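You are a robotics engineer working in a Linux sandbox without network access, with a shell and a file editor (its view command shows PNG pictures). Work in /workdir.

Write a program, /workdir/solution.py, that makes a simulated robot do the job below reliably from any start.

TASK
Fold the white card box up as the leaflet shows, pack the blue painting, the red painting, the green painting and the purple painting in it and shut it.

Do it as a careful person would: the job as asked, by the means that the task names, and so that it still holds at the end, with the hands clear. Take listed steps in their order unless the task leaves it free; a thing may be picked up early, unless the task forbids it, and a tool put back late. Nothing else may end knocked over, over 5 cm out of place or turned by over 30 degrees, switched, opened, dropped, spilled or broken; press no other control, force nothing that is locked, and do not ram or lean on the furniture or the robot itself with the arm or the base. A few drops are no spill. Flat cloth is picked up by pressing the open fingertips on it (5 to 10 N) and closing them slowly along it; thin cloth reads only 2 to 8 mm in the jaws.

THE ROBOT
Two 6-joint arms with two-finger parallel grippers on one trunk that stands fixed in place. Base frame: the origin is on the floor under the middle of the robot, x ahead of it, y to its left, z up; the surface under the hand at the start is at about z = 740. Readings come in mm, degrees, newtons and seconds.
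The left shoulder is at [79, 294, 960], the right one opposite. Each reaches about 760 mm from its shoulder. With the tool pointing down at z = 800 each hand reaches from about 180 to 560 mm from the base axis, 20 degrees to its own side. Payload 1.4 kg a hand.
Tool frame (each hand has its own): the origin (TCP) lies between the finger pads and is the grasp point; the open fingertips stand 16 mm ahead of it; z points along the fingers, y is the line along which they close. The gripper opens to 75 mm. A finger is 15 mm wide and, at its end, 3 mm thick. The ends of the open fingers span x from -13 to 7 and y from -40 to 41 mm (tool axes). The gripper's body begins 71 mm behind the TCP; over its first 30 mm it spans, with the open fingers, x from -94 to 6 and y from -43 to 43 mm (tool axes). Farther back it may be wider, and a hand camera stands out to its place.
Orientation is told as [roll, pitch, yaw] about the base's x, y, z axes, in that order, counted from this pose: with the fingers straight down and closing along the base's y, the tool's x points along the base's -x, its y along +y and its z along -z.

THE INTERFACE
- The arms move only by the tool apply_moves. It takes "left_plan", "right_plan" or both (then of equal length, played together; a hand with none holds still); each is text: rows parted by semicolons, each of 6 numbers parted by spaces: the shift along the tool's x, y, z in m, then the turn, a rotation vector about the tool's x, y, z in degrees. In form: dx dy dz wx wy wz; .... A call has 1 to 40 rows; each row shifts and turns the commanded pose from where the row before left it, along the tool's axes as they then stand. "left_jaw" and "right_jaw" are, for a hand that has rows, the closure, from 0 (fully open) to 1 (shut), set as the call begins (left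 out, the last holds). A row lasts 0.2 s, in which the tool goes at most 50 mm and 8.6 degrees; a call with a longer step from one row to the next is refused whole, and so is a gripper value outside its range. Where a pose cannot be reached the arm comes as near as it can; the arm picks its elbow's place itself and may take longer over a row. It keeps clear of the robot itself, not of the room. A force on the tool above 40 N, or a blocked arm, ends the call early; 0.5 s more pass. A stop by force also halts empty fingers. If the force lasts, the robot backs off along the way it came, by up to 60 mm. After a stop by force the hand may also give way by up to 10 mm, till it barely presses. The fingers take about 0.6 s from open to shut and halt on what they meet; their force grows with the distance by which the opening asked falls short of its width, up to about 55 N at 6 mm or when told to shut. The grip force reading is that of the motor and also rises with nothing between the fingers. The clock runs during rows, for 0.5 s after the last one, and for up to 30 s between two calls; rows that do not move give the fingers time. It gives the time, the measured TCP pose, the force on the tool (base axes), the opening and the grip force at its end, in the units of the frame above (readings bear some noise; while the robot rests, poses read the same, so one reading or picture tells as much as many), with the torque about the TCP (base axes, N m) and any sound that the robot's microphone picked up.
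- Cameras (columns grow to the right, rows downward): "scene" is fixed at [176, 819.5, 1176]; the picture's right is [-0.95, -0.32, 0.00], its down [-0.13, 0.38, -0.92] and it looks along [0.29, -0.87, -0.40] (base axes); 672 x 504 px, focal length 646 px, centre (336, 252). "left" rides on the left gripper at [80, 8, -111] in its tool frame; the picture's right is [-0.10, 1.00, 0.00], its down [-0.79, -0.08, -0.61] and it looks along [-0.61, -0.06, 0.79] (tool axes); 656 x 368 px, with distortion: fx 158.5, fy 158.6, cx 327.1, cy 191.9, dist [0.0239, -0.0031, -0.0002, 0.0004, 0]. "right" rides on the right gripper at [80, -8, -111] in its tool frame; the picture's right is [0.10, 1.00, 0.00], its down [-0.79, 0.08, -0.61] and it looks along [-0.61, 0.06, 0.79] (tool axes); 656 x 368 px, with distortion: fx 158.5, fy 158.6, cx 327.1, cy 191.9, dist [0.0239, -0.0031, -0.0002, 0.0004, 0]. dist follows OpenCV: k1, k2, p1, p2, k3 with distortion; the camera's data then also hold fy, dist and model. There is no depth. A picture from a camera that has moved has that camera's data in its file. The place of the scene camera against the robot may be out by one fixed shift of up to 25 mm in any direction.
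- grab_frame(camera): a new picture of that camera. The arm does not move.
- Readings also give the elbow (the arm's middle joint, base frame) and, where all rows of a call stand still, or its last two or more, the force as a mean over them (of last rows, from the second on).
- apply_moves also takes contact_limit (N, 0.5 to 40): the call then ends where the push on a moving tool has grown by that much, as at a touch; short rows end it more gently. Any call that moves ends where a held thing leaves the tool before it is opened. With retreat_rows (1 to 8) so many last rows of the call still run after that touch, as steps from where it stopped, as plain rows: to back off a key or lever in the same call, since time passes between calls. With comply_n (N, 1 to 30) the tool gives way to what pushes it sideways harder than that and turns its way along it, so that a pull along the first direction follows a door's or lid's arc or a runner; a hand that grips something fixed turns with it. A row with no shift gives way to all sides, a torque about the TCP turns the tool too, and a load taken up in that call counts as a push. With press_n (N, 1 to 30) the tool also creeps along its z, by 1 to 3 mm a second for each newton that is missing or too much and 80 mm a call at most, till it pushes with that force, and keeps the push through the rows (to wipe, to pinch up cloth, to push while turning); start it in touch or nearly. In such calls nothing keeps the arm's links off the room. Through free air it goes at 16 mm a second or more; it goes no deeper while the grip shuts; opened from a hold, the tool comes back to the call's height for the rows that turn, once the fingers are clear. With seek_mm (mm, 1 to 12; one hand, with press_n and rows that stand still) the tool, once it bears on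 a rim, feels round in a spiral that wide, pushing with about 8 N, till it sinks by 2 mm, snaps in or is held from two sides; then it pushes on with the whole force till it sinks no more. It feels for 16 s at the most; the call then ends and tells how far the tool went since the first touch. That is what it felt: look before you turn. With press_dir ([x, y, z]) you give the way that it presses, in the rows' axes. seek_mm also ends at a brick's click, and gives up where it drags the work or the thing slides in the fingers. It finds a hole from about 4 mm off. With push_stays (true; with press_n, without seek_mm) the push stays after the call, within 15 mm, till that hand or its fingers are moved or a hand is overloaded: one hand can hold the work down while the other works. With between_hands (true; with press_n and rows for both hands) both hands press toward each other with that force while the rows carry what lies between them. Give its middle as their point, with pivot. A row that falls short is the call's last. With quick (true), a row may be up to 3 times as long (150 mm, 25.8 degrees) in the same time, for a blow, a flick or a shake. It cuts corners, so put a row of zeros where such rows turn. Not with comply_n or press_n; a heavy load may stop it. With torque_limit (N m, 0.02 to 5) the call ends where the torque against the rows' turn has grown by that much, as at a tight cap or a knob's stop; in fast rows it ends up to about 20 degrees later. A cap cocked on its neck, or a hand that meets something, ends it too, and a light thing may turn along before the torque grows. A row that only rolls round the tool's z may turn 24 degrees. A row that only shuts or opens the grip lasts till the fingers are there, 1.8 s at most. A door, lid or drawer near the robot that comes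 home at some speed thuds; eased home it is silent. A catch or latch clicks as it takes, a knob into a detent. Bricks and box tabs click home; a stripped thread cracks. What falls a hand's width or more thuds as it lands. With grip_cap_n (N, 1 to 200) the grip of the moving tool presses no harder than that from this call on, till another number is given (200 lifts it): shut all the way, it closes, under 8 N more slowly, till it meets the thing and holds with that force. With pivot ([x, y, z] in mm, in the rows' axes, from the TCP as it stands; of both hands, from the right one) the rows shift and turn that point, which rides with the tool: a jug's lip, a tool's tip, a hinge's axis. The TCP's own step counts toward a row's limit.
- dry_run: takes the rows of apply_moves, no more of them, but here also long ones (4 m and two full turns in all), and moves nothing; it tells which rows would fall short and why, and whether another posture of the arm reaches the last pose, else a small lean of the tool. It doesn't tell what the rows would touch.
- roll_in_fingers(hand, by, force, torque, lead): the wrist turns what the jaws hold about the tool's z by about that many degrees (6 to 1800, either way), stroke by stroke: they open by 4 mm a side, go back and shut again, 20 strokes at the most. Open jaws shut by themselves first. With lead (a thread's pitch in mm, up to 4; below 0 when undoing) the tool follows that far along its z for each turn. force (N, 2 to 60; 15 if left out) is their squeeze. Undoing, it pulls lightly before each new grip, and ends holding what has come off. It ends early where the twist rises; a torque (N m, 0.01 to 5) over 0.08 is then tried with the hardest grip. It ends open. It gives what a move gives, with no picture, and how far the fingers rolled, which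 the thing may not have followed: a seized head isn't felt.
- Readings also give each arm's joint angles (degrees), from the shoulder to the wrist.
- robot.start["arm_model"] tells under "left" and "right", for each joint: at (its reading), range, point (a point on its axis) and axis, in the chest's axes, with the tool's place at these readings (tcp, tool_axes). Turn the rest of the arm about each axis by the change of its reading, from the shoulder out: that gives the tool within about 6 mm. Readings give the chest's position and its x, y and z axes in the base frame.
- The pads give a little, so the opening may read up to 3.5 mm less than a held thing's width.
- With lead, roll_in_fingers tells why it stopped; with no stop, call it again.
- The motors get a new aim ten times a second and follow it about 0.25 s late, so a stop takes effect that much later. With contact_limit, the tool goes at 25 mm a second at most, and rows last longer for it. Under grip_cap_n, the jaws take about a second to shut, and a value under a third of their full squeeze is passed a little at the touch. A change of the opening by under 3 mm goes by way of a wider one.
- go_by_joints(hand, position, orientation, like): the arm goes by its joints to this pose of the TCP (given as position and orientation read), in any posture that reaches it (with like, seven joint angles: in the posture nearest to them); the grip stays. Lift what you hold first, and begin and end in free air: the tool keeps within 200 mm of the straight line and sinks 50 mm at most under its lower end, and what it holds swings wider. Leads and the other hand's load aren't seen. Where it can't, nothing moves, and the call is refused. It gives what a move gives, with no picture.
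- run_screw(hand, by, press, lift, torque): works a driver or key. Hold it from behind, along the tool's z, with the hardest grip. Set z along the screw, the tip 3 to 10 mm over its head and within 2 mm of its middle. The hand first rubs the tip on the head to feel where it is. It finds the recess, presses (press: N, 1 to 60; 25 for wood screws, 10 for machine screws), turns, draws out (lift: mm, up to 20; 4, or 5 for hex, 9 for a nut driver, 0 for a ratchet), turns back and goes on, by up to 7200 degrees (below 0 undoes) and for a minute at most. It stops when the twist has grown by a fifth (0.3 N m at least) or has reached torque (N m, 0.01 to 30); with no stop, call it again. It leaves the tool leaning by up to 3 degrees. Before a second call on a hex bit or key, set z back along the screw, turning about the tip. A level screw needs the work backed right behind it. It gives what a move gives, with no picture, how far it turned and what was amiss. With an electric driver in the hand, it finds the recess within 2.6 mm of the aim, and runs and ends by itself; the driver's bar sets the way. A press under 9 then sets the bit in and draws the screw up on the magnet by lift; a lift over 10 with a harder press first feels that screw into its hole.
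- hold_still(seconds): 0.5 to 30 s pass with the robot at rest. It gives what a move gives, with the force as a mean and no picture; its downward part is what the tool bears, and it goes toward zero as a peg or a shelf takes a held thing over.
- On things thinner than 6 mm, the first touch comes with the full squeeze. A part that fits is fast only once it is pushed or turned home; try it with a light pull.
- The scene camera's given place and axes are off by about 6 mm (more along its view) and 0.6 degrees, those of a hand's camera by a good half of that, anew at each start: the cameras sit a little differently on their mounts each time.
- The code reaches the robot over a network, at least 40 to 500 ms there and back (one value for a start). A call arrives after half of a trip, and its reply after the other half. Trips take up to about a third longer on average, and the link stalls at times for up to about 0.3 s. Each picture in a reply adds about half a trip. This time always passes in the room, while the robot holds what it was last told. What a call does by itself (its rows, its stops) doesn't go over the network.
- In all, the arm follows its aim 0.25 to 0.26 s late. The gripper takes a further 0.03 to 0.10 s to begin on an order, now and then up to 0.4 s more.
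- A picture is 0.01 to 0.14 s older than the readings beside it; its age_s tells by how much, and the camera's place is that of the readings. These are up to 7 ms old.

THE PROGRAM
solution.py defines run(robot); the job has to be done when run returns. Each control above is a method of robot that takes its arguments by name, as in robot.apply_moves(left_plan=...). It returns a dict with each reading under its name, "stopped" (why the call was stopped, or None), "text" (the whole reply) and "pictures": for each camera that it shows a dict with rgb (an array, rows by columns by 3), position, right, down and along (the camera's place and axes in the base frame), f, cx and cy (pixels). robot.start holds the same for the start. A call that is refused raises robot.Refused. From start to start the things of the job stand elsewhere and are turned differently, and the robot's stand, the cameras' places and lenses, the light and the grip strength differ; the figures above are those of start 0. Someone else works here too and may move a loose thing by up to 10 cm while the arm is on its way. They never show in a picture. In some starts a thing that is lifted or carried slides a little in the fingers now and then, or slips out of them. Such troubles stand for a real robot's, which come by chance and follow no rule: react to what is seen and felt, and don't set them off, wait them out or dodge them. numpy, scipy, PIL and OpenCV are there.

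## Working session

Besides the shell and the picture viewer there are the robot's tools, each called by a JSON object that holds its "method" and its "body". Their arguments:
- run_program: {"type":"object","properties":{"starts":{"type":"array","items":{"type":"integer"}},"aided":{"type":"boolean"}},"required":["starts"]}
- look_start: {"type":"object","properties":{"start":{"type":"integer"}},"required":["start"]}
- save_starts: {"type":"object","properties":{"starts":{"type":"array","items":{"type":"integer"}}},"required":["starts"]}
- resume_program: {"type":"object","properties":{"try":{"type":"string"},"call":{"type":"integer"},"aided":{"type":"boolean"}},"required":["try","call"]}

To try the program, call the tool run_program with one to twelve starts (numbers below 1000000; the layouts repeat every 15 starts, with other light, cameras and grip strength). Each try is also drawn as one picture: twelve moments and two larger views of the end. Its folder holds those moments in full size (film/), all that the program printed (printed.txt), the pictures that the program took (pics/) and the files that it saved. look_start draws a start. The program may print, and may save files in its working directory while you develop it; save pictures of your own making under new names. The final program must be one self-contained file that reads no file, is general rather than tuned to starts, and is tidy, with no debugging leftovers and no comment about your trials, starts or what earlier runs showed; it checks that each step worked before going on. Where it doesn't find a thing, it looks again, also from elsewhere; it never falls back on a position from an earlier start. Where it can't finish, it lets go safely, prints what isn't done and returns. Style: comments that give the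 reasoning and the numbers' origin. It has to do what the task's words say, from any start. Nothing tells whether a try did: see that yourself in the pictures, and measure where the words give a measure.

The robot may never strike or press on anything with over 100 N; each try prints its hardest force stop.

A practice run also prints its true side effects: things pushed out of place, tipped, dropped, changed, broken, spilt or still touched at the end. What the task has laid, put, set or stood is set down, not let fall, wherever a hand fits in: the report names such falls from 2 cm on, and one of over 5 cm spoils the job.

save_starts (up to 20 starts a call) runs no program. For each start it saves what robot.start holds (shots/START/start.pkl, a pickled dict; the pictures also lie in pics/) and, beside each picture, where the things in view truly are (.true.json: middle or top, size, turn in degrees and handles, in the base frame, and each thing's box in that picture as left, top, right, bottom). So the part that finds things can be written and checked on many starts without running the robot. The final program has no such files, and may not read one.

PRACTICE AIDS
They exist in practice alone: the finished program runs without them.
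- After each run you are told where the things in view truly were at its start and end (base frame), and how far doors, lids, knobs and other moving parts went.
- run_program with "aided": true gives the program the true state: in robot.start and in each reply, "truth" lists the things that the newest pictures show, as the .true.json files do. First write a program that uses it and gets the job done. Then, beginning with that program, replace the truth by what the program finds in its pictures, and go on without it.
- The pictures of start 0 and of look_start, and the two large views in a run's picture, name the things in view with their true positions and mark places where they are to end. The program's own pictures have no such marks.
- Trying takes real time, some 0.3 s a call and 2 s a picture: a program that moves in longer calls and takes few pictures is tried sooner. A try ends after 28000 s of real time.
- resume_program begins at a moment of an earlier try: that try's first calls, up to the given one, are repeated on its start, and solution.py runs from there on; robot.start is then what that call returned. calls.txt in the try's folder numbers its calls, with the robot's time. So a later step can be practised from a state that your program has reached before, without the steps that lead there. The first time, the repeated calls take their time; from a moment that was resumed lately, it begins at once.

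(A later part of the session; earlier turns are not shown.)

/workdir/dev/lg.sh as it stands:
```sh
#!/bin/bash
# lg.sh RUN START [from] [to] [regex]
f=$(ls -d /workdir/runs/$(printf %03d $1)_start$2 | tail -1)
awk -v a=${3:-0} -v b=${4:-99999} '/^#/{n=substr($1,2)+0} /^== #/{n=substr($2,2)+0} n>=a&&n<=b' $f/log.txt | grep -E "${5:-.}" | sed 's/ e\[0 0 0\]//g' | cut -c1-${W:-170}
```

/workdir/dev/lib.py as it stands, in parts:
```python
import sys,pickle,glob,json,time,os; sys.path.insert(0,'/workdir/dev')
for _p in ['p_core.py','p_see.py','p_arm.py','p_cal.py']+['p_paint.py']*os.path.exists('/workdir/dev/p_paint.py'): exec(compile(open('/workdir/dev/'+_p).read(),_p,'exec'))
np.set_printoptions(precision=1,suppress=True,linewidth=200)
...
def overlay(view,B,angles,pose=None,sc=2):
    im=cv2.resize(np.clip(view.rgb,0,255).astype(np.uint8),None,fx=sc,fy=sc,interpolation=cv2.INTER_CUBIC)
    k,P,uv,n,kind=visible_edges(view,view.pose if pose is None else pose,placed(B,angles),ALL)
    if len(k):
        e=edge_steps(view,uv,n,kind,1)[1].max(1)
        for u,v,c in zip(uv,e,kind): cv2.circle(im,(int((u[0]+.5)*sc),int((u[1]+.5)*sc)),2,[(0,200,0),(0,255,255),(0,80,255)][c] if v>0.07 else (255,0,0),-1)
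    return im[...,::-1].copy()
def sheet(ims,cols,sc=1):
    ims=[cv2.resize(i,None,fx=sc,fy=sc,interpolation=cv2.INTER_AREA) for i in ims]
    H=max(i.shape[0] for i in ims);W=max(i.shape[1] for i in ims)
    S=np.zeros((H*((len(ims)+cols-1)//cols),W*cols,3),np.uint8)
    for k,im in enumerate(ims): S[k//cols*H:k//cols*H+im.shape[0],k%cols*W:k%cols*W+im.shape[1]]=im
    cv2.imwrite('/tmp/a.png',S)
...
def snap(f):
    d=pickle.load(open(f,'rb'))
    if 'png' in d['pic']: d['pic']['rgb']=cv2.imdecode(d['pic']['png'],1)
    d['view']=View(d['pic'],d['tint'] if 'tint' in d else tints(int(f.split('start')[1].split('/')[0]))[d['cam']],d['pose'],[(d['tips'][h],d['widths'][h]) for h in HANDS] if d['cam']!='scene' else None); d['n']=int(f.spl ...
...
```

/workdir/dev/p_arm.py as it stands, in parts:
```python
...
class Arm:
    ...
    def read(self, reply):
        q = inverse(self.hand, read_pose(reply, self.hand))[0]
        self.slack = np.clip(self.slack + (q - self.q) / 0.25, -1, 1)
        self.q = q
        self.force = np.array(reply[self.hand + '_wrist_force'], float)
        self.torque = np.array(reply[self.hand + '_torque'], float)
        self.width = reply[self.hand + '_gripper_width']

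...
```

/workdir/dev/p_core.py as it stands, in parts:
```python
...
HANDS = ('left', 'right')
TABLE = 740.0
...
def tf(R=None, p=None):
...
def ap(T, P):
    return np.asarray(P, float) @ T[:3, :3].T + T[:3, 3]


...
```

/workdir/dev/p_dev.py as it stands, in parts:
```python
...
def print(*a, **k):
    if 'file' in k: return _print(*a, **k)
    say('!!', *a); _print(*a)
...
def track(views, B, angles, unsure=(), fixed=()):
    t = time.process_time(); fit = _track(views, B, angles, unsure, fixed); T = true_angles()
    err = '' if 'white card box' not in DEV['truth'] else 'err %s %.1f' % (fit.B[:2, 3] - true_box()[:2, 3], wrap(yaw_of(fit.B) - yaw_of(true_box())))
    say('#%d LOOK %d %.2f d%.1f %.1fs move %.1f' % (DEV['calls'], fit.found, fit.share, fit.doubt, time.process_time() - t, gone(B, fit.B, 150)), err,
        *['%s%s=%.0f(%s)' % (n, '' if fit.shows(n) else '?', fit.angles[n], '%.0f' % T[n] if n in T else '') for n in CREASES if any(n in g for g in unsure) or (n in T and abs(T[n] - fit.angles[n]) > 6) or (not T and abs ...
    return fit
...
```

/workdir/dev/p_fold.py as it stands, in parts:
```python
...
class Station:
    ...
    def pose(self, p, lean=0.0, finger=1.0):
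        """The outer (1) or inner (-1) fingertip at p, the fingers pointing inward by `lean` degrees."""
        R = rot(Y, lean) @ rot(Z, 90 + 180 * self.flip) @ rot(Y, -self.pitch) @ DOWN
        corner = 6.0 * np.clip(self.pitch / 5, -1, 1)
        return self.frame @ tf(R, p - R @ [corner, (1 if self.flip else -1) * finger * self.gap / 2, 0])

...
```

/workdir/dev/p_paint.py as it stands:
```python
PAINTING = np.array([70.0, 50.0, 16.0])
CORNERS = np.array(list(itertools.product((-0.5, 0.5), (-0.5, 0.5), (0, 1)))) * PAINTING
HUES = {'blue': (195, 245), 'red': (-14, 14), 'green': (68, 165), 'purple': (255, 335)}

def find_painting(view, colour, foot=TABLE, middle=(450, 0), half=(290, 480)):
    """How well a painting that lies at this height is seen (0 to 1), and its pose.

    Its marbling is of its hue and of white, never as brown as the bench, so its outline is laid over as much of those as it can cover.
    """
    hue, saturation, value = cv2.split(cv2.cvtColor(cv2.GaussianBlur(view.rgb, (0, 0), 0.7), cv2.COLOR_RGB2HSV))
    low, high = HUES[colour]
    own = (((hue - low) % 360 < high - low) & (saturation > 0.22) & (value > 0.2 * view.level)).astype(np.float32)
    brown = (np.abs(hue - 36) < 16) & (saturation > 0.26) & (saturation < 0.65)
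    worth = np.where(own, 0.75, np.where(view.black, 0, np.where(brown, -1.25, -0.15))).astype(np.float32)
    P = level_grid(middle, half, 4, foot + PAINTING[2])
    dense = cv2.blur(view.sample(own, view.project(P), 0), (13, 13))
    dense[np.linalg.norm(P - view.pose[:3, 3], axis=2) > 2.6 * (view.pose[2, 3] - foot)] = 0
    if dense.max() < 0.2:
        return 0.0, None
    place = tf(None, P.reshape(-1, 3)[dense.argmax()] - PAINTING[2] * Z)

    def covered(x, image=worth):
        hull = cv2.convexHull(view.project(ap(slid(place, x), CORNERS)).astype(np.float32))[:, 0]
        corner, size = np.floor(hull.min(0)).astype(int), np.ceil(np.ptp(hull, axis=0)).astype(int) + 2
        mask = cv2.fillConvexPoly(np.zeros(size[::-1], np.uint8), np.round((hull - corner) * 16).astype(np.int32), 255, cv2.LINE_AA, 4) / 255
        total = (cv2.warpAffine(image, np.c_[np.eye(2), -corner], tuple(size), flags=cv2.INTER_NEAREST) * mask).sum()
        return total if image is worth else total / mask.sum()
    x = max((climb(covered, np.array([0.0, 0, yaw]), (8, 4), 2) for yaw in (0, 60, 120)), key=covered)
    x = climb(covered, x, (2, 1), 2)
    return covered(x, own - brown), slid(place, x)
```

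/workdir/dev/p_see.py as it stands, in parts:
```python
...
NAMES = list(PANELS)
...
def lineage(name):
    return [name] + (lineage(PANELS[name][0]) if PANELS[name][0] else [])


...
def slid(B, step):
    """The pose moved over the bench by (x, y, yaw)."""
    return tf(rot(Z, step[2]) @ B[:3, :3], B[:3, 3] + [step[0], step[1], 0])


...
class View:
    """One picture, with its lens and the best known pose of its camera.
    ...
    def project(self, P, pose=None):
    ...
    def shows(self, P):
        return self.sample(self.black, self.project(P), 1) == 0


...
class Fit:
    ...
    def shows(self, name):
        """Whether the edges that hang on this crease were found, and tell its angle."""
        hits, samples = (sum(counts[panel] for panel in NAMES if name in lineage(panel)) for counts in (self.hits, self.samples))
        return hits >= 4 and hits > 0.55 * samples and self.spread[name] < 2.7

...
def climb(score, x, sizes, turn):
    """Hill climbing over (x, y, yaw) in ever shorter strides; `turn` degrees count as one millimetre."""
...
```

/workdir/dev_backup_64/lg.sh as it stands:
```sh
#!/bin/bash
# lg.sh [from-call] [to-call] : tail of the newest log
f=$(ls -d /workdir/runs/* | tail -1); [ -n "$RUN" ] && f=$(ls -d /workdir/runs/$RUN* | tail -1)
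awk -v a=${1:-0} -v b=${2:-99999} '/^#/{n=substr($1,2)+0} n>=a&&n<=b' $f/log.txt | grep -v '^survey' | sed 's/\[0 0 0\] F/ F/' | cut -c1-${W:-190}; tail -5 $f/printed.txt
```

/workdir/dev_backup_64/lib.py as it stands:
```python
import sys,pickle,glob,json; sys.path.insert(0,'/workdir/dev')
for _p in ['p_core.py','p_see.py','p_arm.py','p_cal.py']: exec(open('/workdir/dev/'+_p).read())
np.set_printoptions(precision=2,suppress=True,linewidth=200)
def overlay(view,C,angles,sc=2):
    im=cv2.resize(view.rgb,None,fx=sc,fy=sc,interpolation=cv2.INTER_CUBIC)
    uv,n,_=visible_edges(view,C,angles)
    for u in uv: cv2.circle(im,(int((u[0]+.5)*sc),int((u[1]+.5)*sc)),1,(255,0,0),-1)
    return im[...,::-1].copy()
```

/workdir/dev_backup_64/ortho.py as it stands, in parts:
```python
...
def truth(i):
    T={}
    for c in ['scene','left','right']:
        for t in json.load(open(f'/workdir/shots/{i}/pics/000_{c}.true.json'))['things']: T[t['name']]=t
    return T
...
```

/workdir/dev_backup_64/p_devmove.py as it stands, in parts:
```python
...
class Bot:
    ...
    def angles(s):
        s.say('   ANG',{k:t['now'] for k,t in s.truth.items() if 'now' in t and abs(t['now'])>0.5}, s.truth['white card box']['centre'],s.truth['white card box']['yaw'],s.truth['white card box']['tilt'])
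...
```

```bash
cd /workdir; dev/lg.sh 66 0 384 404 | cut -d' ' -f1,3-; echo; dev/lg.sh 66 9 37 44; dev/lg.sh 66 9 505 592 | cut -c1-200
```

```text
#384 491 0.89 d0.7 1.8s move 0.6 err [-7.6 5.4] 0.4 heelR=89(90)
== t644 cpu74 carry:450,-50,-58
#385 l[-93 3 70] e[2 -2 -1] F[-1 0 0] w36 r[430 114 181] e[-4 1 1] F[-1 1 -1] w30 
#387 307 0.79 d1.0 1.8s move 1.4 err [-6.7 5.4] 0.2
#388 l[-91 1 18] e[2 -3 -2] F[0 -1 0] w36 
#389 l[-90 0 15] e[3 -5 -5] F[0 -1 0] w2 sideL=85 front=-0 box(442 36 742 y-124 t0)
#390 l[40 -34 16] e[13 -15 -5] F[1 -5 2] w3 sideL=86 back=1 box(433 -61 743 y-63 t1)
#391 l[-100 -4 16] e[-7 -10 -5] F[0 0 1] w30 sideL=80 back=-0
#392 l[-103 -8 66] e[-6 -4 -3] F[0 0 -2] w30 
#394 342 0.86 d1.0 1.8s move 37.2 err [-7. 5.8] 0.2
== t667 cpu79 carry:450,-50,-58
#395 l[-95 -4 67] e[-3 -3 -3] F[0 1 1] w36 r[227 -269 181] e[0 0 1] F[-1 1 0] w30 
#397 302 0.87 d1.1 1.7s move 1.3 err [-6. 5.] 0.2
#398 l[-98 -3 15] e[-4 -2 -4] F[1 -1 0] w36 
#399 l[-99 -4 14] e[-4 -3 -5] F[0 -1 1] w12 
#400 l[-98 -1 15] e[-10 -16 -4] F[-2 -4 2] w3 sideL=88 back=1 box(434 -56 743 y-62 t1)
#401 l[-102 -7 15] e[-9 -7 -5] F[-2 0 0] w30 sideL=80 back=-0
#402 l[-103 -4 66] e[-6 -4 -3] F[1 0 -2] w30 
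#404 310 0.85 d1.1 1.5s move 32.8 err [-6.4 6. ] 0.0
== t682 cpu83 carry:450,-50,-58

#37 LOOK 361 0.89 d1.2 1.6s move 0.4 err [3.4 -4.4] -0.8
== DONE find_box #37
#39 PAINT red 0.52 [353 -298 740] 94 err [3. -2.] -2
#39 PAINT red 0.66 [355 -298 740] -84 err [5. -2.] 0
#39 PAINT blue 0.95 [212 -556 740] -18 err [-183. -881.] 8
#39 PAINT blue 0.60 [408 334 740] -20 err [13. 9.] 6
#39 PAINT green 0.63 [463 216 740] 0 err [12. -2.] 0
#42 calibrate l[-171 -268 150] e[0 2 0] F[-1 1 0] w75 r[271 38 151] e[-1 -1 1] F[1 0 0] w75 
#44 PAINT purple 0.71 [573 -346 740] 32 err [-6. 1.] -6
#44 PAINT purple 0.30 [583 -355 740] 38 err [4. -8.] 0
== #44 t89 cpu15 shift_painting:red
#505 LOOK 319 0.74 d1.1 1.7s move 6.5 err [2. -3.9] -0.5
== #505 t1140 cpu132 heave:flap
 hold left [0 254 5] axis [0. -5. -9.] x [-9. -3. 2.] walls 46 hardest 28 room 23
#506 heave:flap r[-93 24 72] e[1 -1 0] F[-1 1 0] w36 l[1 257 63] e[-1 2 -2] F[0 0 0] w0 
#508 LOOK 284 0.71 d0.9 1.7s move 1.2 err [2. -2.8] -0.5
#509 heave:flap l[-1 254 7] e[-1 1 -1] F[0 0 1] w0 
#510 heave:flap l[-3 255 5] e[-3 2 0] F[-1 2 24] w0 
#511 heave:flap r[-95 23 22] e[-1 -1 0] F[0 0 0] w36 
#512 heave:flap r[-95 24 20] e[-1 0 -2] F[-1 1 2] w15 
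#513 heave:flap r[-95 93 160] e[-1 0 0] F[0 -3 0] w3 back=-2 lid=2 flap=41 box(403 -115 902 y17 t42)
#514 heave:flap r[-96 34 68] e[-1 -1 0] F[1 0 0] w3 back=-0 lid=-0 flap=13 box(420 -168 796 y17 t13)
#515 heave:flap l[0 252 26] e[1 -1 1] F[0 0 -1] w0 box(421 -164 798 y19 t13)
#516 heave:flap l[0 251 77] e[1 -2 2] F[-1 0 -1] w0 
#517 heave:flap r[-99 23 21] e[-5 -1 -1] F[-3 -1 1] w3 box(419 -174 744 y19 t1)
#518 heave:flap r[-99 23 20] e[-5 -2 -1] F[-2 0 1] w30 box(420 -174 742 y19 t0)
#519 heave:flap r[-97 3 67] e[0 -1 0] F[0 1 -1] w30 
#521 LOOK 315 0.72 d0.7 1.8s move 9.5 err [1.6 -2.8] -0.3
== #521 t1182 cpu137 fold:flap
 hold right [-30 160 5] axis [3. 3. -9.] x [-5. 8. 1.] walls 6 hardest 22 room 18
#522 fold:flap l[0 272 59] F[0 -1 2] w30 r[-31 159 65] e[-2 0 -1] F[0 0 0] w0 
#524 LOOK 327 0.78 d1.0 1.5s move 1.3 err [1.8 -3.5] -0.5
#525 fold:flap r[-32 162 8] e[-1 1 0] F[0 -1 1] w0 
#526 fold:flap r[-34 160 4] e[-4 0 -1] F[-1 -1 22] w0 
#527 fold:flap l[-1 273 14] e[-1 0 0] F[-1 0 0] w30 
#528 fold:flap l[-3 277 9] e[-2 4 -1] F[-2 2 5] w30 
#529 fold:flap l[3 258 13] e[4 -4 3] F[-1 4 1] w30 flap=18
#530 fold:flap l[3 247 28] e[4 -13 10] F[-1 6 -3] w30 flap=50
#531 fold:flap l[2 240 24] e[3 1 2] F[0 7 3] w30 flap=56
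#532 fold:flap l[3 240 28] e[4 -2 -3] F[0 1 -6] w30 flap=60
#533 fold:flap l[2 236 28] e[3 3 -4] F[0 6 -2] w30 flap=69
#534 fold:flap l[2 233 29] e[3 5 -3] F[-1 5 -3] w30 flap=76
#535 fold:flap l[2 226 31] e[3 0 -2] F[1 5 -2] w30 flap=94
#536 fold:flap l[2 226 31] e[3 2 -1] F[0 5 -1] w30 
#537 fold:flap l[2 222 34] e[3 -2 1] F[-1 3 -1] w30 flap=102
#538 fold:flap l[0 254 66] e[2 0 1] F[1 0 -1] w30 flap=54
#539 fold:flap r[-30 160 23] e[1 0 -1] F[-1 1 0] w0 
#540 fold:flap r[-30 160 76] e[1 0 1] F[0 0 -1] w0 
#542 LOOK 307 0.76 d1.0 1.6s move 1.1 err [2.3 -4.5] -0.5 flap=52(54)
== DONE raise_flap #542
== #542 t1227 cpu142 raise_back
 hold right [0 -10 4] axis [0. 5. -9.] x [-10. -0. -0.] walls 5 hardest 39 room 37
#543 raise_back l[-7 287 56] e[-1 2 -1] F[0 0 0] w0 r[0 -11 66] e[0 -1 1] F[0 0 0] w0 
#545 LOOK 337 0.69 d0.9 1.8s move 1.5 err [2.3 -3.2] -0.5
#546 raise_back r[-1 -12 8] e[0 -1 1] F[0 1 1] w0 
#547 raise_back r[0 -12 5] F[-1 1 21] w0 
#548 raise_back l[-5 283 9] e[2 -1 1] F[-1 1 2] w0 
#549 raise_back l[-4 248 9] e[3 -1 2] F[0 3 2] w0 flap=58
#550 raise_back l[-4 116 42] e[3 -4 10] F[-1 3 2] w0 back=34 lid=30
#551 raise_back l[-5 125 2] e[1 1 0] F[-1 5 3] w0 back=27 lid=25
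#552 raise_back l[-1 105 6] e[5 -5 3] F[0 3 0] w0 back=33 lid=29
#553 raise_back l[-1 96 20] e[5 -12 12] F[-1 2 -3] w0 back=42 lid=24
#554 raise_back l[-2 94 23] e[5 2 -10] F[0 1 -4] w0 back=48 lid=22
#555 raise_back l[-2 91 26] e[4 2 -10] F[0 2 -6] w0 back=56 lid=15
#556 raise_back l[-2 62 73] e[4 -22 35] F[0 2 -2] w0 back=90 lid=20
#557 raise_back l[-6 216 93] e[2 -1 2] F[1 0 -1] w0 back=40 lid=15 flap=53
#558 raise_back r[-1 -12 24] e[0 -1 0] F[-1 -1 -1] w0 
#559 raise_back r[-2 -12 74] e[-1 -1 0] F[-1 0 0] w0 
#561 LOOK 263 0.79 d0.8 3.2s move 1.2 err [1.8 -4.1] -0.6 back=40(40) lid=14(15)
== DONE crease_back #561
== #561 t1281 cpu150 carry:420,0,-90
#562 carry:420,0, r[95 0 73] e[1 2 3] F[2 0 1] w36 l[53 571 183] e[3 -1 3] F[0 1 0] w0 
#564 LOOK 226 0.68 d1.1 1.5s move 1.3 err [3.1 -4.2] -0.6
#565 carry:420,0, r[92 1 21] e[0 1 2] F[0 -1 0] w36 
#566 carry:420,0, r[91 2 16] e[-1 1 -3] F[0 0 1] w3 box(418 -175 745 y19 t2)
#567 carry:420,0, r[23 79 17] e[-1 -2 -2] F[4 1 -2] w3 box(412 0 745 y-89 t2)
#568 carry:420,0, r[96 -2 17] e[2 -2 -2] F[0 0 1] w30 back=38 box(412 -1 741 y-90 t0)
#569 carry:420,0, r[98 -3 67] e[2 -2 -2] F[0 1 0] w30 
#571 LOOK 278 0.66 d1.0 1.7s move 4.6 err [5.8 -3.1] 0.0
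== #571 t1311 cpu154 shift_painting:blue
#572 shift_painti r[552 -207 54] e[0 -1 -1] F[0 1 1] w72 l[-385 -124 185] e[-1 4 5] F[0 0 1] w0 
#573 PAINT blue 0.00 
!! Trying again, as the blue painting is not where it was.
== #573 t1320 cpu154 recover
#574 recover l[-385 -123 186] e[0 1 2] F[-1 1 -1] w14 r[552 -208 53] e[-1 -1 0] F[-1 0 0] w75 
#575 recover l[-386 -123 187] e[0 1 2] F[0 1 -1] w14 r[550 -218 119] e[1 0 1] F[1 0 -2] w75 
#577 LOOK 224 0.72 d1.8 1.6s move 4.7 err [4. 1.1] 0.1
== #577 t1325 cpu156 shift_painting:blue
#579 PAINT blue 0.58 [401 322 740] -18 err [6. -3.] 8
#579 PAINT blue 0.98 [174 -292 740] 84 err [-221. -617.] -70
#580 shift_painti r[344 -206 103] F[1 1 0] w72 l[-381 -121 184] F[-1 2 0] w14 
 TEXT #580 ["right hand out of reach, approached as far as the arm can: row 15 (row 15: the arm would meet the robot's body; short by 12.0 mm and 4.0 degrees)"]
!! Trying again, as a place is out of reach.
== #580 t1333 cpu157 recover
#581 recover l[-381 -122 184] e[0 -1 -1] F[0 2 0] w28 r[343 -209 100] e[-2 -3 -2] F[1 1 0] w75 
#582 recover l[-381 -122 184] e[0 -1 -1] F[-1 1 0] w28 r[343 -207 120] e[-1 -3 0] F[0 -1 -1] w75 
#584 LOOK 114 0.74 d2.9 1.3s move 4.8 err [0.4 2.5] -0.2
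#585 recover l[-89 -9 194] e[2 0 -1] F[-1 -1 -1] w75 r[98 -31 193] e[-3 -2 -3] F[2 0 0] w75 
#589 LOOK 353 0.67 d1.1 1.6s move 4.9 err [5.4 -3.4] -0.0
== #589 t1346 cpu160 shift_painting:blue
#590 shift_painti r[271 -204 97] F[0 0 0] w72 l[-365 -101 186] F[0 1 0] w75 
 TEXT #590 ["right hand out of reach, approached as far as the arm can: row 27 (row 27: the arm would meet the robot's body; short by 12.0 mm and 5.0 degrees)"]
!! Trying again, as a place is out of reach.
== #590 t1355 cpu161 recover
#591 recover l[-366 -101 187] e[-2 0 1] F[-1 1 0] w75 r[273 -207 95] e[2 -2 -2] F[0 -1 -1] w75 
#592 recover l[-366 -101 187] e[-2 0 1] F[0 1 0] w75 r[269 -205 118] e[1 -2 -2] F[1 0 -1] w75 
```

```bash
cd /workdir/dev; cat > ov.py <<'E'
# ov.py cols scale RUN START call...  : overlays with the program's own estimate refitted
from lib import *
cols,sc,run,st=int(sys.argv[1]),float(sys.argv[2]),int(sys.argv[3]),int(sys.argv[4]); ims=[]
for c in sys.argv[5:]:
    d=snap('/workdir/runs/%03d_start%d/snap_%03d.pkl'%(run,st,int(c)))
    if d['B'] is None: ims.append(cv2.resize(np.clip(d['view'].rgb,0,255).astype(np.uint8)[...,::-1],None,fx=2,fy=2)); continue
    fit=track([d['view']],d['B'],d['est'],d['unsure'],d['hidden'])
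    im=overlay(d['view'],fit.B,fit.angles,fit.cameras[0]); cv2.putText(im,'%s %.2f'%(c,fit.share),(8,30),0,1,(0,255,255),2); ims.append(im)
sheet(ims,cols,sc)
E
python3 ov.py 2 0.6 66 9 38 39 578 579 570 571
```

```text
(no output)
```

View /tmp/a.png

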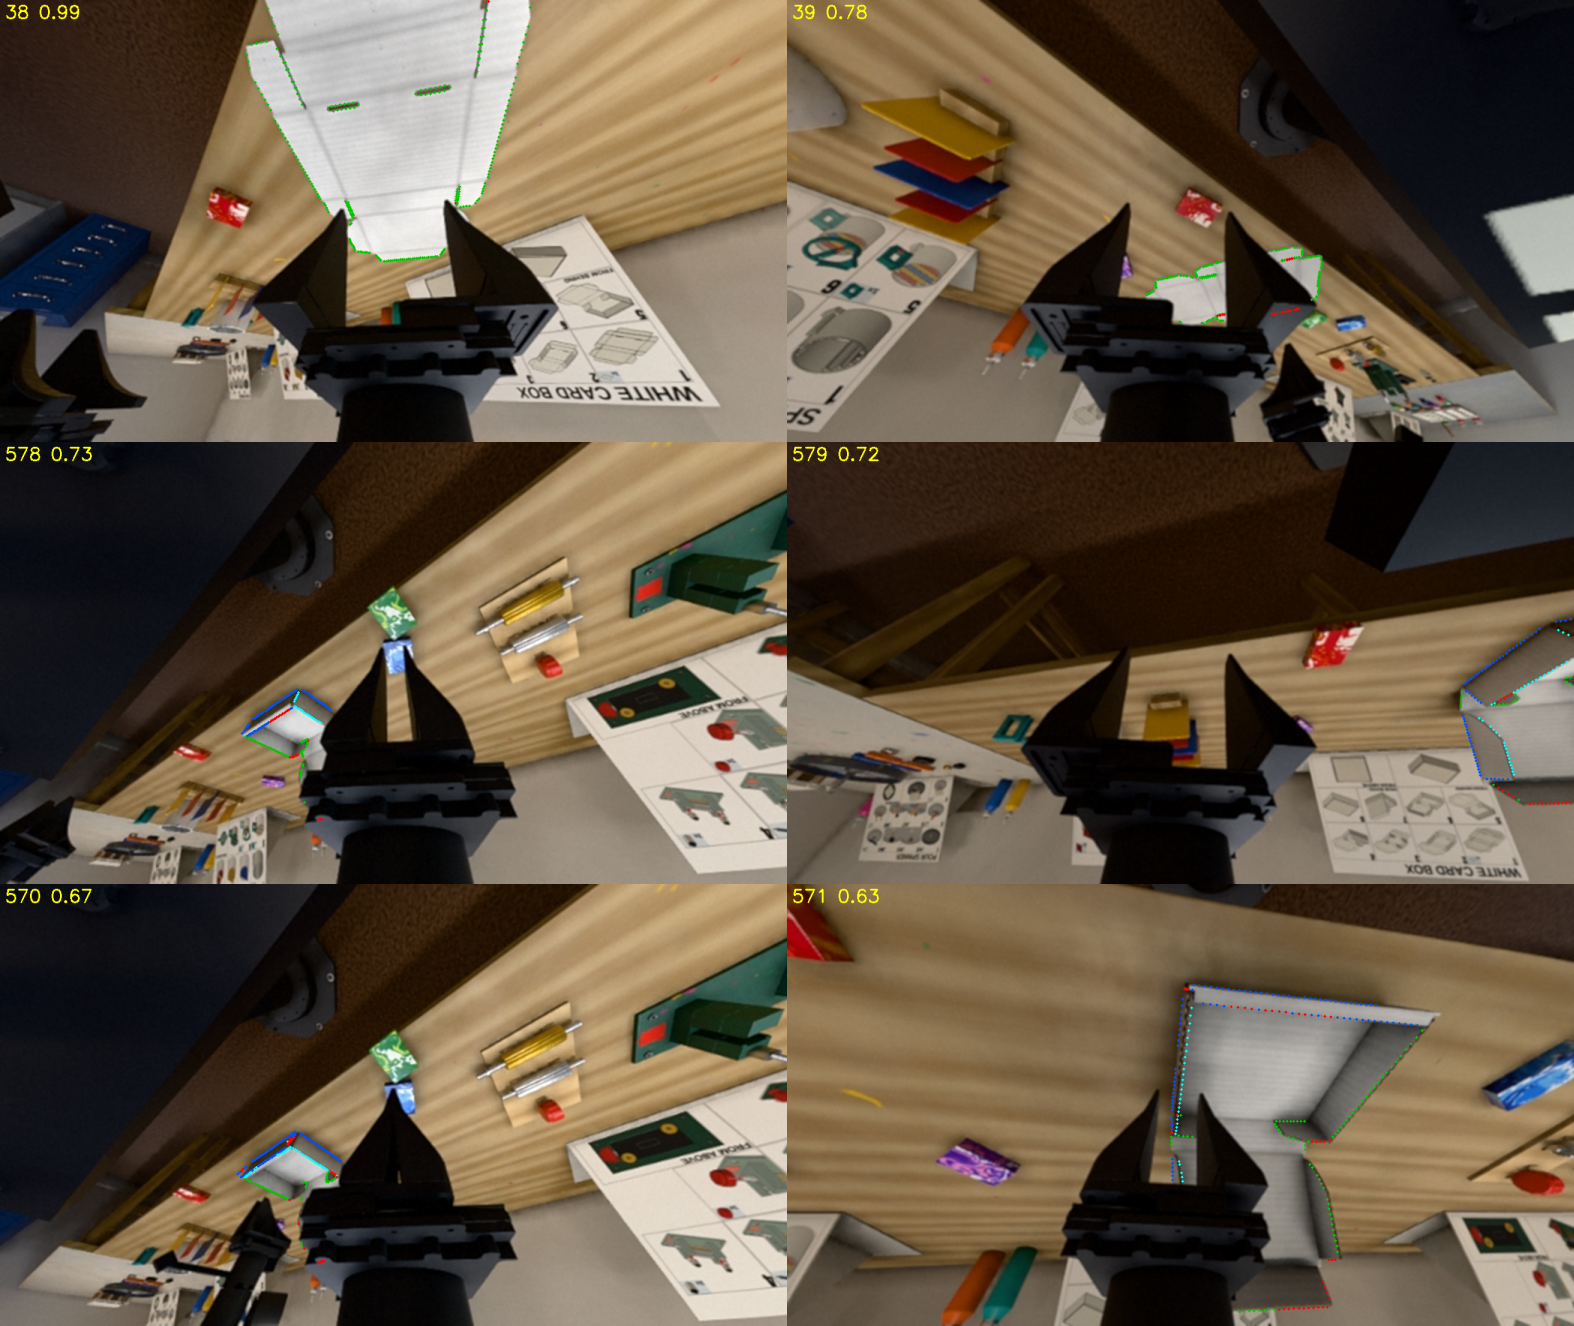

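```bash
cd /workdir; for s in 13 5; do echo "--- $s"; W=210 dev/lg.sh 66 $s 0 99999 '^!!|TEXT' | head -6; done; W=150 dev/lg.sh 66 9 196 299 | grep -v 'hold\|carry' | sed 's/tuck:[a-zA-Z]* //'
```

```text
--- 13
 TEXT #185 ['stopped in row 2 (right hand): the force on the tool passed its limit at 40 N (the readings are from after the stop); the commanded pose is now the measured one']
!! Trying again, as stopped in row 2 (right hand): the force on the tool passed its limit at 40 N (the readings are from after the stop); the commanded pose is now the measured one.
!! Not done: turn the ears in; roll the front wall over; fold the wings up; fold the flap up; crease the back wall; pack the paintings; shut the box (it did not work in 22 goes).
--- 5
!! Not done: turn the ears in; roll the front wall over; fold the wings up; fold the flap up; crease the back wall; pack the paintings; shut the box (it did not work in 22 goes).
#196 LOOK 227 0.82 d1.3 1.7s move 7.3 err [3.8 -5.2] -0.4
== #196 t396 cpu40 tuck:earR
#197 r[96 -114 68] e[2 0 -2] F[0 0 1] w30 l[-60 34 64] e[1 -1 -1] F[0 0 0] w0 wingL=1
#199 LOOK 271 0.88 d0.8 2.0s move 1.7 err [4.2 -3.9] -0.5
#200 l[-57 33 6] e[0 -2 -2] F[0 -1 1] w0 
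#201 l[-57 35 5] e[0 4 5] F[0 1 19] w0 box(445 49 741 y-122 t0)
 TEXT #201 ['left hand out of reach, approached as far as the arm can: row 7 (row 7: the arm would meet the other arm; short by 4.0 mm and 0.0 degrees
!! Trying again, as a place is out of reach.
== #201 t415 cpu44 recover
#202 recover l[-55 45 11] e[2 11 7] F[0 2 -1] w14 r[100 -115 62] e[2 -2 -6] F[1 0 0] w44 box(447 51 741 y-122 t0)
#203 recover l[-68 26 73] e[-1 4 0] F[0 -1 -1] w14 r[101 -103 112] e[0 -1 -5] F[-1 1 0] w44 
#205 LOOK 262 0.85 d0.8 1.7s move 3.5 err [4.3 -4.2] -0.8
== #205 t419 cpu46 tuck:earR
#206 r[95 -115 66] e[0 -2 -4] F[0 0 1] w30 l[-60 6 69] e[0 7 3] F[1 -1 1] w0 
#210 LOOK 271 0.81 d0.8 1.9s move 1.0 err [4. -4.9] -0.9
#211 l[-59 0 7] e[1 1 -1] F[0 0 0] w0 
#212 l[-59 0 5] F[-1 -1 20] w0 
#213 r[93 -116 25] e[-1 0 1] F[0 1 1] w30 
#214 r[93 -116 23] e[-1 0 -2] F[0 0 1] w2 sideR=85
#215 r[77 -17 24] e[-1 3 -1] F[-2 0 -1] w2 earR=163
#216 r[41 -63 27] e[-2 -1 -2] F[0 0 0] w2 earR=92
#217 r[41 -64 27] e[-2 0 -1] F[1 0 0] w30 earR=86 sideR=81
#218 r[57 -65 73] e[-1 1 -2] F[-1 0 -1] w30 
#219 l[-58 -1 21] e[1 -1 -3] F[0 0 -1] w0 
#220 l[-59 -1 72] e[0 0 -3] F[0 -2 -1] w0 
#222 LOOK 401 0.83 d0.7 1.8s move 1.1 err [4.2 -4.2] -0.7 earR=86(86)
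== #222 t461 cpu52 tuck:heelR
#223 l[-193 -313 182] e[0 2 2] F[0 1 1] w0 
#224 r[93 114 71] e[-1 2 1] F[0 0 0] w30 
#225 l[-36 -140 63] e[-1 0 -2] F[-1 0 1] w0 
#227 LOOK 300 0.93 d0.8 0.1s move 1.2 err [3.3 -3.7] -0.7
#228 l[-34 -140 6] e[0 -1 -2] F[0 0 0] w0 
#229 l[-34 -139 5] e[-1 0 0] F[-1 -1 22] w0 
#230 r[95 114 24] e[1 0 0] F[1 -1 2] w30 
#231 r[95 114 22] e[1 1 -2] F[2 -1 1] w6 
#232 r[82 24 24] e[-6 4 0] F[-3 0 -1] w3 sideR=84 front=-1 heelR=166
#233 r[46 65 27] e[0 0 -1] F[3 -4 0] w3 sideR=86 heelR=92 box(447 51 743 y-122 t0)
#234 r[45 67 28] e[-2 1 0] F[2 -1 0] w30 sideR=81 heelR=90
#235 r[62 66 73] e[-1 -1 -2] F[-2 1 -1] w30 
#236 l[-34 -138 24] e[0 1 -1] F[0 0 -1] w0 
#237 l[-34 -138 75] e[-1 1 1] F[1 0 -1] w0 
#239 LOOK 415 0.86 d0.8 1.9s move 0.5 err [3. -3.6] -0.8 heelR?=88(90)
#240 l[-194 -313 182] e[-2 1 2] F[0 1 0] w75 
#241 r[132 63 113] e[-2 1 -2] F[-2 1 0] w75 
#242 l[-38 -25 115] F[0 -3 -1] w75 
#244 LOOK 412 0.84 d0.8 1.9s move 0.9 err [3.8 -3.9] -0.8 heelR?=89(90)
#245 l[-193 -314 182] e[-1 0 2] F[-1 1 0] w75 
#246 r[97 140 117] e[0 -1 2] F[2 -1 0] w75 
#247 l[-92 19 116] e[1 0 0] F[1 -2 0] w75 
#249 LOOK 442 0.82 d0.9 2.1s move 1.3 err [4.7 -4.7] -0.8 heelR?=89(90)
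#250 r[184 44 114] e[1 -1 -1] F[-2 1 1] w75 
#251 l[-37 -95 113] e[0 2 -2] F[1 2 -1] w75 
#253 LOOK 464 0.90 d0.8 0.3s move 0.8 err [4. -4.4] -0.8 heelR=91(90)
#256 LOOK 261 0.75 d1.0 1.5s move 1.2 err [3.1 -4.6] -0.9
#263 LOOK 257 0.65 d1.0 1.8s move 3.5 err [2.4 -4.9] -0.6
== #263 t577 cpu68 tuck:earL
#265 l[-95 -116 71] e[0 -1 1] F[1 0 0] w30 r[60 0 65] e[-1 0 0] F[-1 -1 0] w0 
#267 LOOK 270 0.84 d0.8 1.5s move 1.1 err [3. -4.2] -0.5
#268 r[59 -1 8] e[0 0 1] F[1 0 1] w0 
#269 r[60 -2 5] e[1 -1 0] F[0 0 21] w0 
#270 l[-96 -117 24] e[-1 -1 -1] F[-1 -1 2] w30 
#271 l[-95 -118 21] e[0 -2 -4] F[-1 0 -1] w2 sideL=86
#272 l[-78 -18 21] e[0 3 -4] F[2 1 -2] w2 earL=164
#273 l[-41 -64 24] e[3 -1 -4] F[-1 0 0] w2 earL=92
#274 l[-42 -66 24] e[1 -1 -4] F[1 0 0] w30 earL=87 sideL=79
#275 l[-59 -68 75] F[0 0 -1] w30 
#276 r[60 -1 20] e[1 0 -3] F[-1 2 -1] w0 
#277 r[59 -2 71] e[1 -1 -3] F[0 -1 0] w0 
#279 LOOK 370 0.80 d0.7 1.8s move 1.4 err [2.3 -3.6] -0.4 earL?=87(87)
#280 l[-447 88 181] e[-1 -1 1] F[1 1 -1] w75 
#281 r[36 -110 114] e[0 1 -1] F[0 2 1] w75 
#282 l[-117 3 114] e[-1 -3 -1] F[-4 -1 0] w75 
#284 LOOK 378 0.85 d0.8 1.8s move 1.8 err [3.2 -2.7] -0.2 earL=87(87)
== #284 t641 cpu76 tuck:heelL
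#285 l[-93 110 70] e[0 0 1] F[0 0 1] w30 r[33 -140 62] e[1 0 -1] F[0 0 0] w0 
#287 LOOK 280 0.80 d0.8 1.6s move 0.9 err [3.6 -2.9] -0.4
#288 r[33 -142 3] e[0 -1 -3] F[0 0 1] w0 
#289 r[33 -141 4] e[-1 -1 1] F[-1 0 21] w0 
#290 l[-95 113 23] e[0 1 -1] F[1 0 0] w30 
#291 l[-95 112 20] e[1 0 -5] F[0 0 0] w2 sideL=86
#292 l[-83 20 22] e[6 1 -2] F[2 -3 -2] w3 inner=2 front=-3 sideL=84 heelL=165
#293 l[-45 62 26] e[3 -2 -2] F[-3 -2 -1] w2 top=1 front=-2 sideL=86 heelL=92 box(446 -44 744 y-58 t0)
#294 l[-46 65 27] e[2 1 -1] F[0 -1 0] w30 inner=1 sideL=80 heelL=90 box(446 -44 742 y-58 t0)
#295 l[-63 65 73] e[1 1 -2] F[2 0 0] w30 
#296 r[33 -138 21] e[0 3 -1] F[1 0 -1] w0 
#297 r[34 -137 72] e[0 3 -1] F[-1 0 -1] w0 
#299 LOOK 415 0.83 d0.7 1.8s move 0.3 err [3.7 -3.1] -0.3 heelL=90(90)
== DONE turn_ears #299
```

```bash
cd /workdir/dev; cat > t_shows.py <<'E'
from lib import *
import re
# replays the looks of a run offline: per unsure crease hits/samples/spread and error
run=int(sys.argv[1]); pat=sys.argv[2]
for D in sorted(glob.glob('/workdir/runs/%03d_*'%run)):
    for m in re.finditer(r'#(\d+) LOOK.* (%s)'%pat,open(D+'/log.txt').read()):
        c=int(m.group(1)); 
        try: ds=[snap(D+'/snap_%03d.pkl'%k) for k in (c-1,c)]
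        except Exception as e: continue
        d=ds[1]
        if not d['unsure']: continue
        fit=track([x['view'] for x in ds],d['B'],d['est'],d['unsure'],d['hidden'])
        for g in d['unsure']:
            for n in g:
                h,s=(sum(cs[p] for p in NAMES if n in lineage(p)) for cs in (fit.hits,fit.samples))
                print(D[-7:],c,n,'%d/%d sp%.1f est %.0f true %.0f'%(h,s,fit.spread[n],fit.angles[n],d['ang'].get(n,-99)),'' if fit.shows(n) else '??')
E
time python3 t_shows.py 66 'heel|ear' | head -70
```

```text
_start0 344 earR 13/35 sp0.4 est 89 true 86 ??
_start0 349 earR 35/42 sp0.6 est 85 true 86 
_start0 384 heelR 21/28 sp0.8 est 89 true 90 
start13 258 earR 21/29 sp0.2 est 86 true 86 
start13 275 heelR 7/12 sp0.9 est 91 true 91 
_start5 272 earR 20/35 sp0.3 est 90 true 86 
_start5 289 heelR 15/28 sp0.8 est 90 true 91 ??
_start5 292 heelR 21/23 sp0.8 est 90 true 91 
_start6 200 sideL 99/127 sp0.4 est 81 true 83 
_start6 225 earR 16/23 sp0.2 est 86 true 86 
_start6 242 heelR 7/21 sp1.0 est 88 true 90 ??
_start6 247 heelR 11/20 sp0.8 est 89 true 90 ??
_start6 252 heelR 21/33 sp1.0 est 89 true 90 
_start6 277 earL 19/38 sp0.6 est 92 true 85 ??
_start6 282 earL 41/49 sp0.6 est 85 true 85 
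_start6 297 heelL 22/32 sp0.8 est 89 true 89 
_start9 222 earR 16/29 sp0.4 est 86 true 86 
_start9 239 heelR 5/12 sp1.1 est 88 true 90 ??
_start9 244 heelR 9/17 sp0.9 est 89 true 90 ??
_start9 249 heelR 16/30 sp1.0 est 89 true 90 ??
_start9 253 heelR 17/27 sp2.2 est 91 true 90 
_start9 279 earL 14/29 sp0.4 est 87 true 87 ??
_start9 284 earL 25/38 sp0.8 est 87 true 87 
_start9 299 heelL 16/28 sp0.7 est 90 true 90 
real	0m30.117s
user	0m29.875s
sys	0m0.136s
```

```bash
cd /workdir/dev; python3 - <<'E'
import re
s=open('p_paint.py').read()
s=s.replace("def find_painting(view, colour, foot=TABLE, middle=(450, 0), half=(290, 480)):","def find_painting(view, colour, foot=TABLE, middle=(480, 0), half=(250, 460)):")
old=s[s.index("    dense[np.linalg"):]
new='''    dense[np.linalg.norm(P - view.pose[:3, 3], axis=2) > 2.6 * (view.pose[2, 3] - foot)] = 0

    def covered(place, image=worth, scale=1.0):
        hull = cv2.convexHull(view.project(ap(place, CORNERS * scale)).astype(np.float32))[:, 0]
        corner, size = np.floor(hull.min(0)).astype(int), np.ceil(np.ptp(hull, axis=0)).astype(int) + 2
        mask = cv2.fillConvexPoly(np.zeros(size[::-1], np.uint8), np.round((hull - corner) * 16).astype(np.int32), 255, cv2.LINE_AA, 4) / 255
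        return (cv2.warpAffine(image, np.c_[np.eye(2), -corner], tuple(size), flags=cv2.INTER_NEAREST) * mask).sum()
    best = (0.0, None)
    for _ in range(3):
        if dense.max() < 0.2:
            break
        place = tf(None, P.reshape(-1, 3)[dense.argmax()] - PAINTING[2] * Z)
        dense[np.linalg.norm(P - place[:3, 3], axis=2) < 70] = 0

        def score(x):
            return covered(slid(place, x))
        place = slid(place, climb(score, max((climb(score, np.array([0.0, 0, yaw]), (8, 4), 2) for yaw in (0, 60, 120)), key=score), (2, 1), 2))
        spill = covered(place, own, 1.7) - covered(place, own, 1.1)
        quality = (covered(place, own - brown) - 2 * spill) / covered(place, np.ones_like(own), 1).clip(150)
        if quality > best[0] and (np.abs(place[:2, 3] - middle) < half).all():
            best = (quality, place)
    return best
'''
s=s.replace(old,new)
open('p_paint.py','w').write(s)
E
cat > t_paint.py <<'E'
from lib import *
import re
rows=[]
def test(tag,view,truth):
    for c in HUES:
        q,P=find_painting(view,c)
        if P is None or q<0.15: continue
        t=truth.get(c+' painting')
        if t is None: rows.append((tag,c,q,P[:2,3],None,0)); continue
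        rows.append((tag,c,q,P[:2,3],np.linalg.norm(P[:2,3]-t['centre'][:2]),np.linalg.norm(P[:3,3]-view.pose[:3,3])))
for D in sorted(glob.glob('/workdir/runs/066_*')):
    for f in sorted(glob.glob(D+'/snap_*.pkl'))[14:200:5][:22]:
        d=snap(f); test(D[-7:]+':%d'%d['n'],d['view'],d['truth'])
for s in range(15):
    st=pickle.load(open('/workdir/shots/%d/start.pkl'%s,'rb')); T={t['name']:t for f in glob.glob('/workdir/shots/%d/pics/*.true.json'%s) for t in json.load(open(f))['things']}
    for h in HANDS: test('shot%d%s'%(s,h[0]),View(st['pictures'][h]),T)
good=[r for r in rows if r[4] is not None and r[4]<60]
print(len(good),'good; q pct',np.round(np.percentile([r[2] for r in good],[5,25,50,75,95])*100))
for r in rows:
    if r[4] is None or r[4]>=60: print('BAD %s %s q%.2f'%r[:3],r[3],r[4] and round(r[4]))
for lo,hi in ((.15,.3),(.3,.4),(.4,.5),(.5,.6),(.6,2)):
    e=[r[4] for r in good if lo<=r[2]<hi and not r[0].startswith('shot')]; print(lo,hi,len(e),np.percentile(e,[50,90,100]) if e else '')
E
time python3 t_paint.py
```

```text
357 good; q pct [34. 57. 69. 77. 85.]
BAD start13:348 blue q0.34 [725.  60.] 407
BAD _start9:170 red q0.57 [ 268. -139.] 224
BAD _start9:204 red q0.37 [ 238. -179.] 197
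BAD shot1r green q0.69 [374. 206.] 88
BAD shot4r blue q0.49 [575. 225.] 67
BAD shot8r blue q0.43 [616. 357.] 68
BAD shot12r green q0.88 [592. 234.] 62
0.15 0.3 9 [10.3 13.6 14.1]
0.3 0.4 7 [18.4 21.4 23.4]
0.4 0.5 19 [ 8.6 12.4 14. ]
0.5 0.6 39 [ 8.2 13.  15.1]
0.6 2 177 [ 7.8 12.2 21.6]
real	0m34.148s
user	0m33.208s
sys	0m0.976s
```

```bash
cd /workdir/dev; python3 - <<'E'
from lib import *
ims=[]
for st,c,col in ((9,170,'red'),(9,204,'red'),(13,348,'blue')):
    d=snap('/workdir/runs/066_start%d/snap_%03d.pkl'%(st,c)); v=d['view']; q,P=find_painting(v,col)
    im=np.clip(v.rgb,0,255).astype(np.uint8)[...,::-1].copy()
    cv2.polylines(im,[cv2.convexHull(v.project(ap(P,CORNERS)).astype(np.int32))],True,(0,255,255),1); ims.append(im)
sheet(ims,2,1.2)
import json
xs=[]
for s in range(30):
    T={t['name']:t for f in glob.glob('/workdir/shots/%d/pics/*.true.json'%s) for t in json.load(open(f))['things']}
    if s<15: print(s,[(k.split()[0][0],int(t['centre'][0]),int(t['centre'][1])) for k,t in T.items() if 'painting' in k and 'centre' in t and k.split()[0] in HUES], sorted([(abs(int(t['centre'][1])),int(t['centre'][0]),k[:14]) for k,t in T.items() if 'centre' in t and 'white card' not in k and not (k.split()[0] in HUES and k.endswith('painting')) and t['centre'][0]<720])[:2])
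E
```

```text
0 [('b', 256, 295), ('r', 271, -252), ('g', 384, 279), ('p', 421, -230)] []
1 [('b', 317, 265), ('r', 397, -142), ('g', 434, 270), ('p', 292, -118)] [(525, 455, 'blue divider'), (525, 456, 'divider rack')]
2 [('b', 284, 289), ('r', 556, -216), ('g', 424, 185), ('p', 401, -311)] []
3 [('b', 394, 340), ('r', 424, -153), ('g', 486, 383), ('p', 565, -125)] []
4 [('b', 628, 266), ('r', 329, -209), ('g', 352, 265), ('p', 478, -201)] [(525, 455, 'blue divider'), (525, 456, 'divider rack')]
5 [('b', 330, 240), ('r', 273, -139), ('g', 559, 318), ('p', 463, -183)] []
6 [('b', 434, 198), ('r', 338, -288), ('g', 305, 204), ('p', 558, -308)] []
7 [('b', 491, 309), ('r', 422, -237), ('g', 634, 142), ('p', 321, -185)] []
8 [('b', 616, 289), ('r', 475, -248), ('g', 414, 404), ('p', 424, -136)] []
9 [('b', 395, 325), ('r', 350, -296), ('g', 451, 218), ('p', 579, -347)] []
10 [('b', 331, 164), ('r', 345, -243), ('g', 403, 275), ('p', 489, -228)] []
11 [('b', 480, 423), ('r', 381, -156), ('g', 660, 245), ('p', 558, -181)] [(525, 373, 'yellow divider'), (525, 415, 'red divider')]
12 [('b', 384, 156), ('r', 397, -256), ('g', 569, 176), ('p', 515, -259)] []
13 [('b', 413, 195), ('r', 397, -276), ('g', 638, 208), ('p', 588, -276)] []
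14 [('b', 395, 281), ('r', 284, -218), ('g', 282, 236), ('p', 444, -189)] []
```

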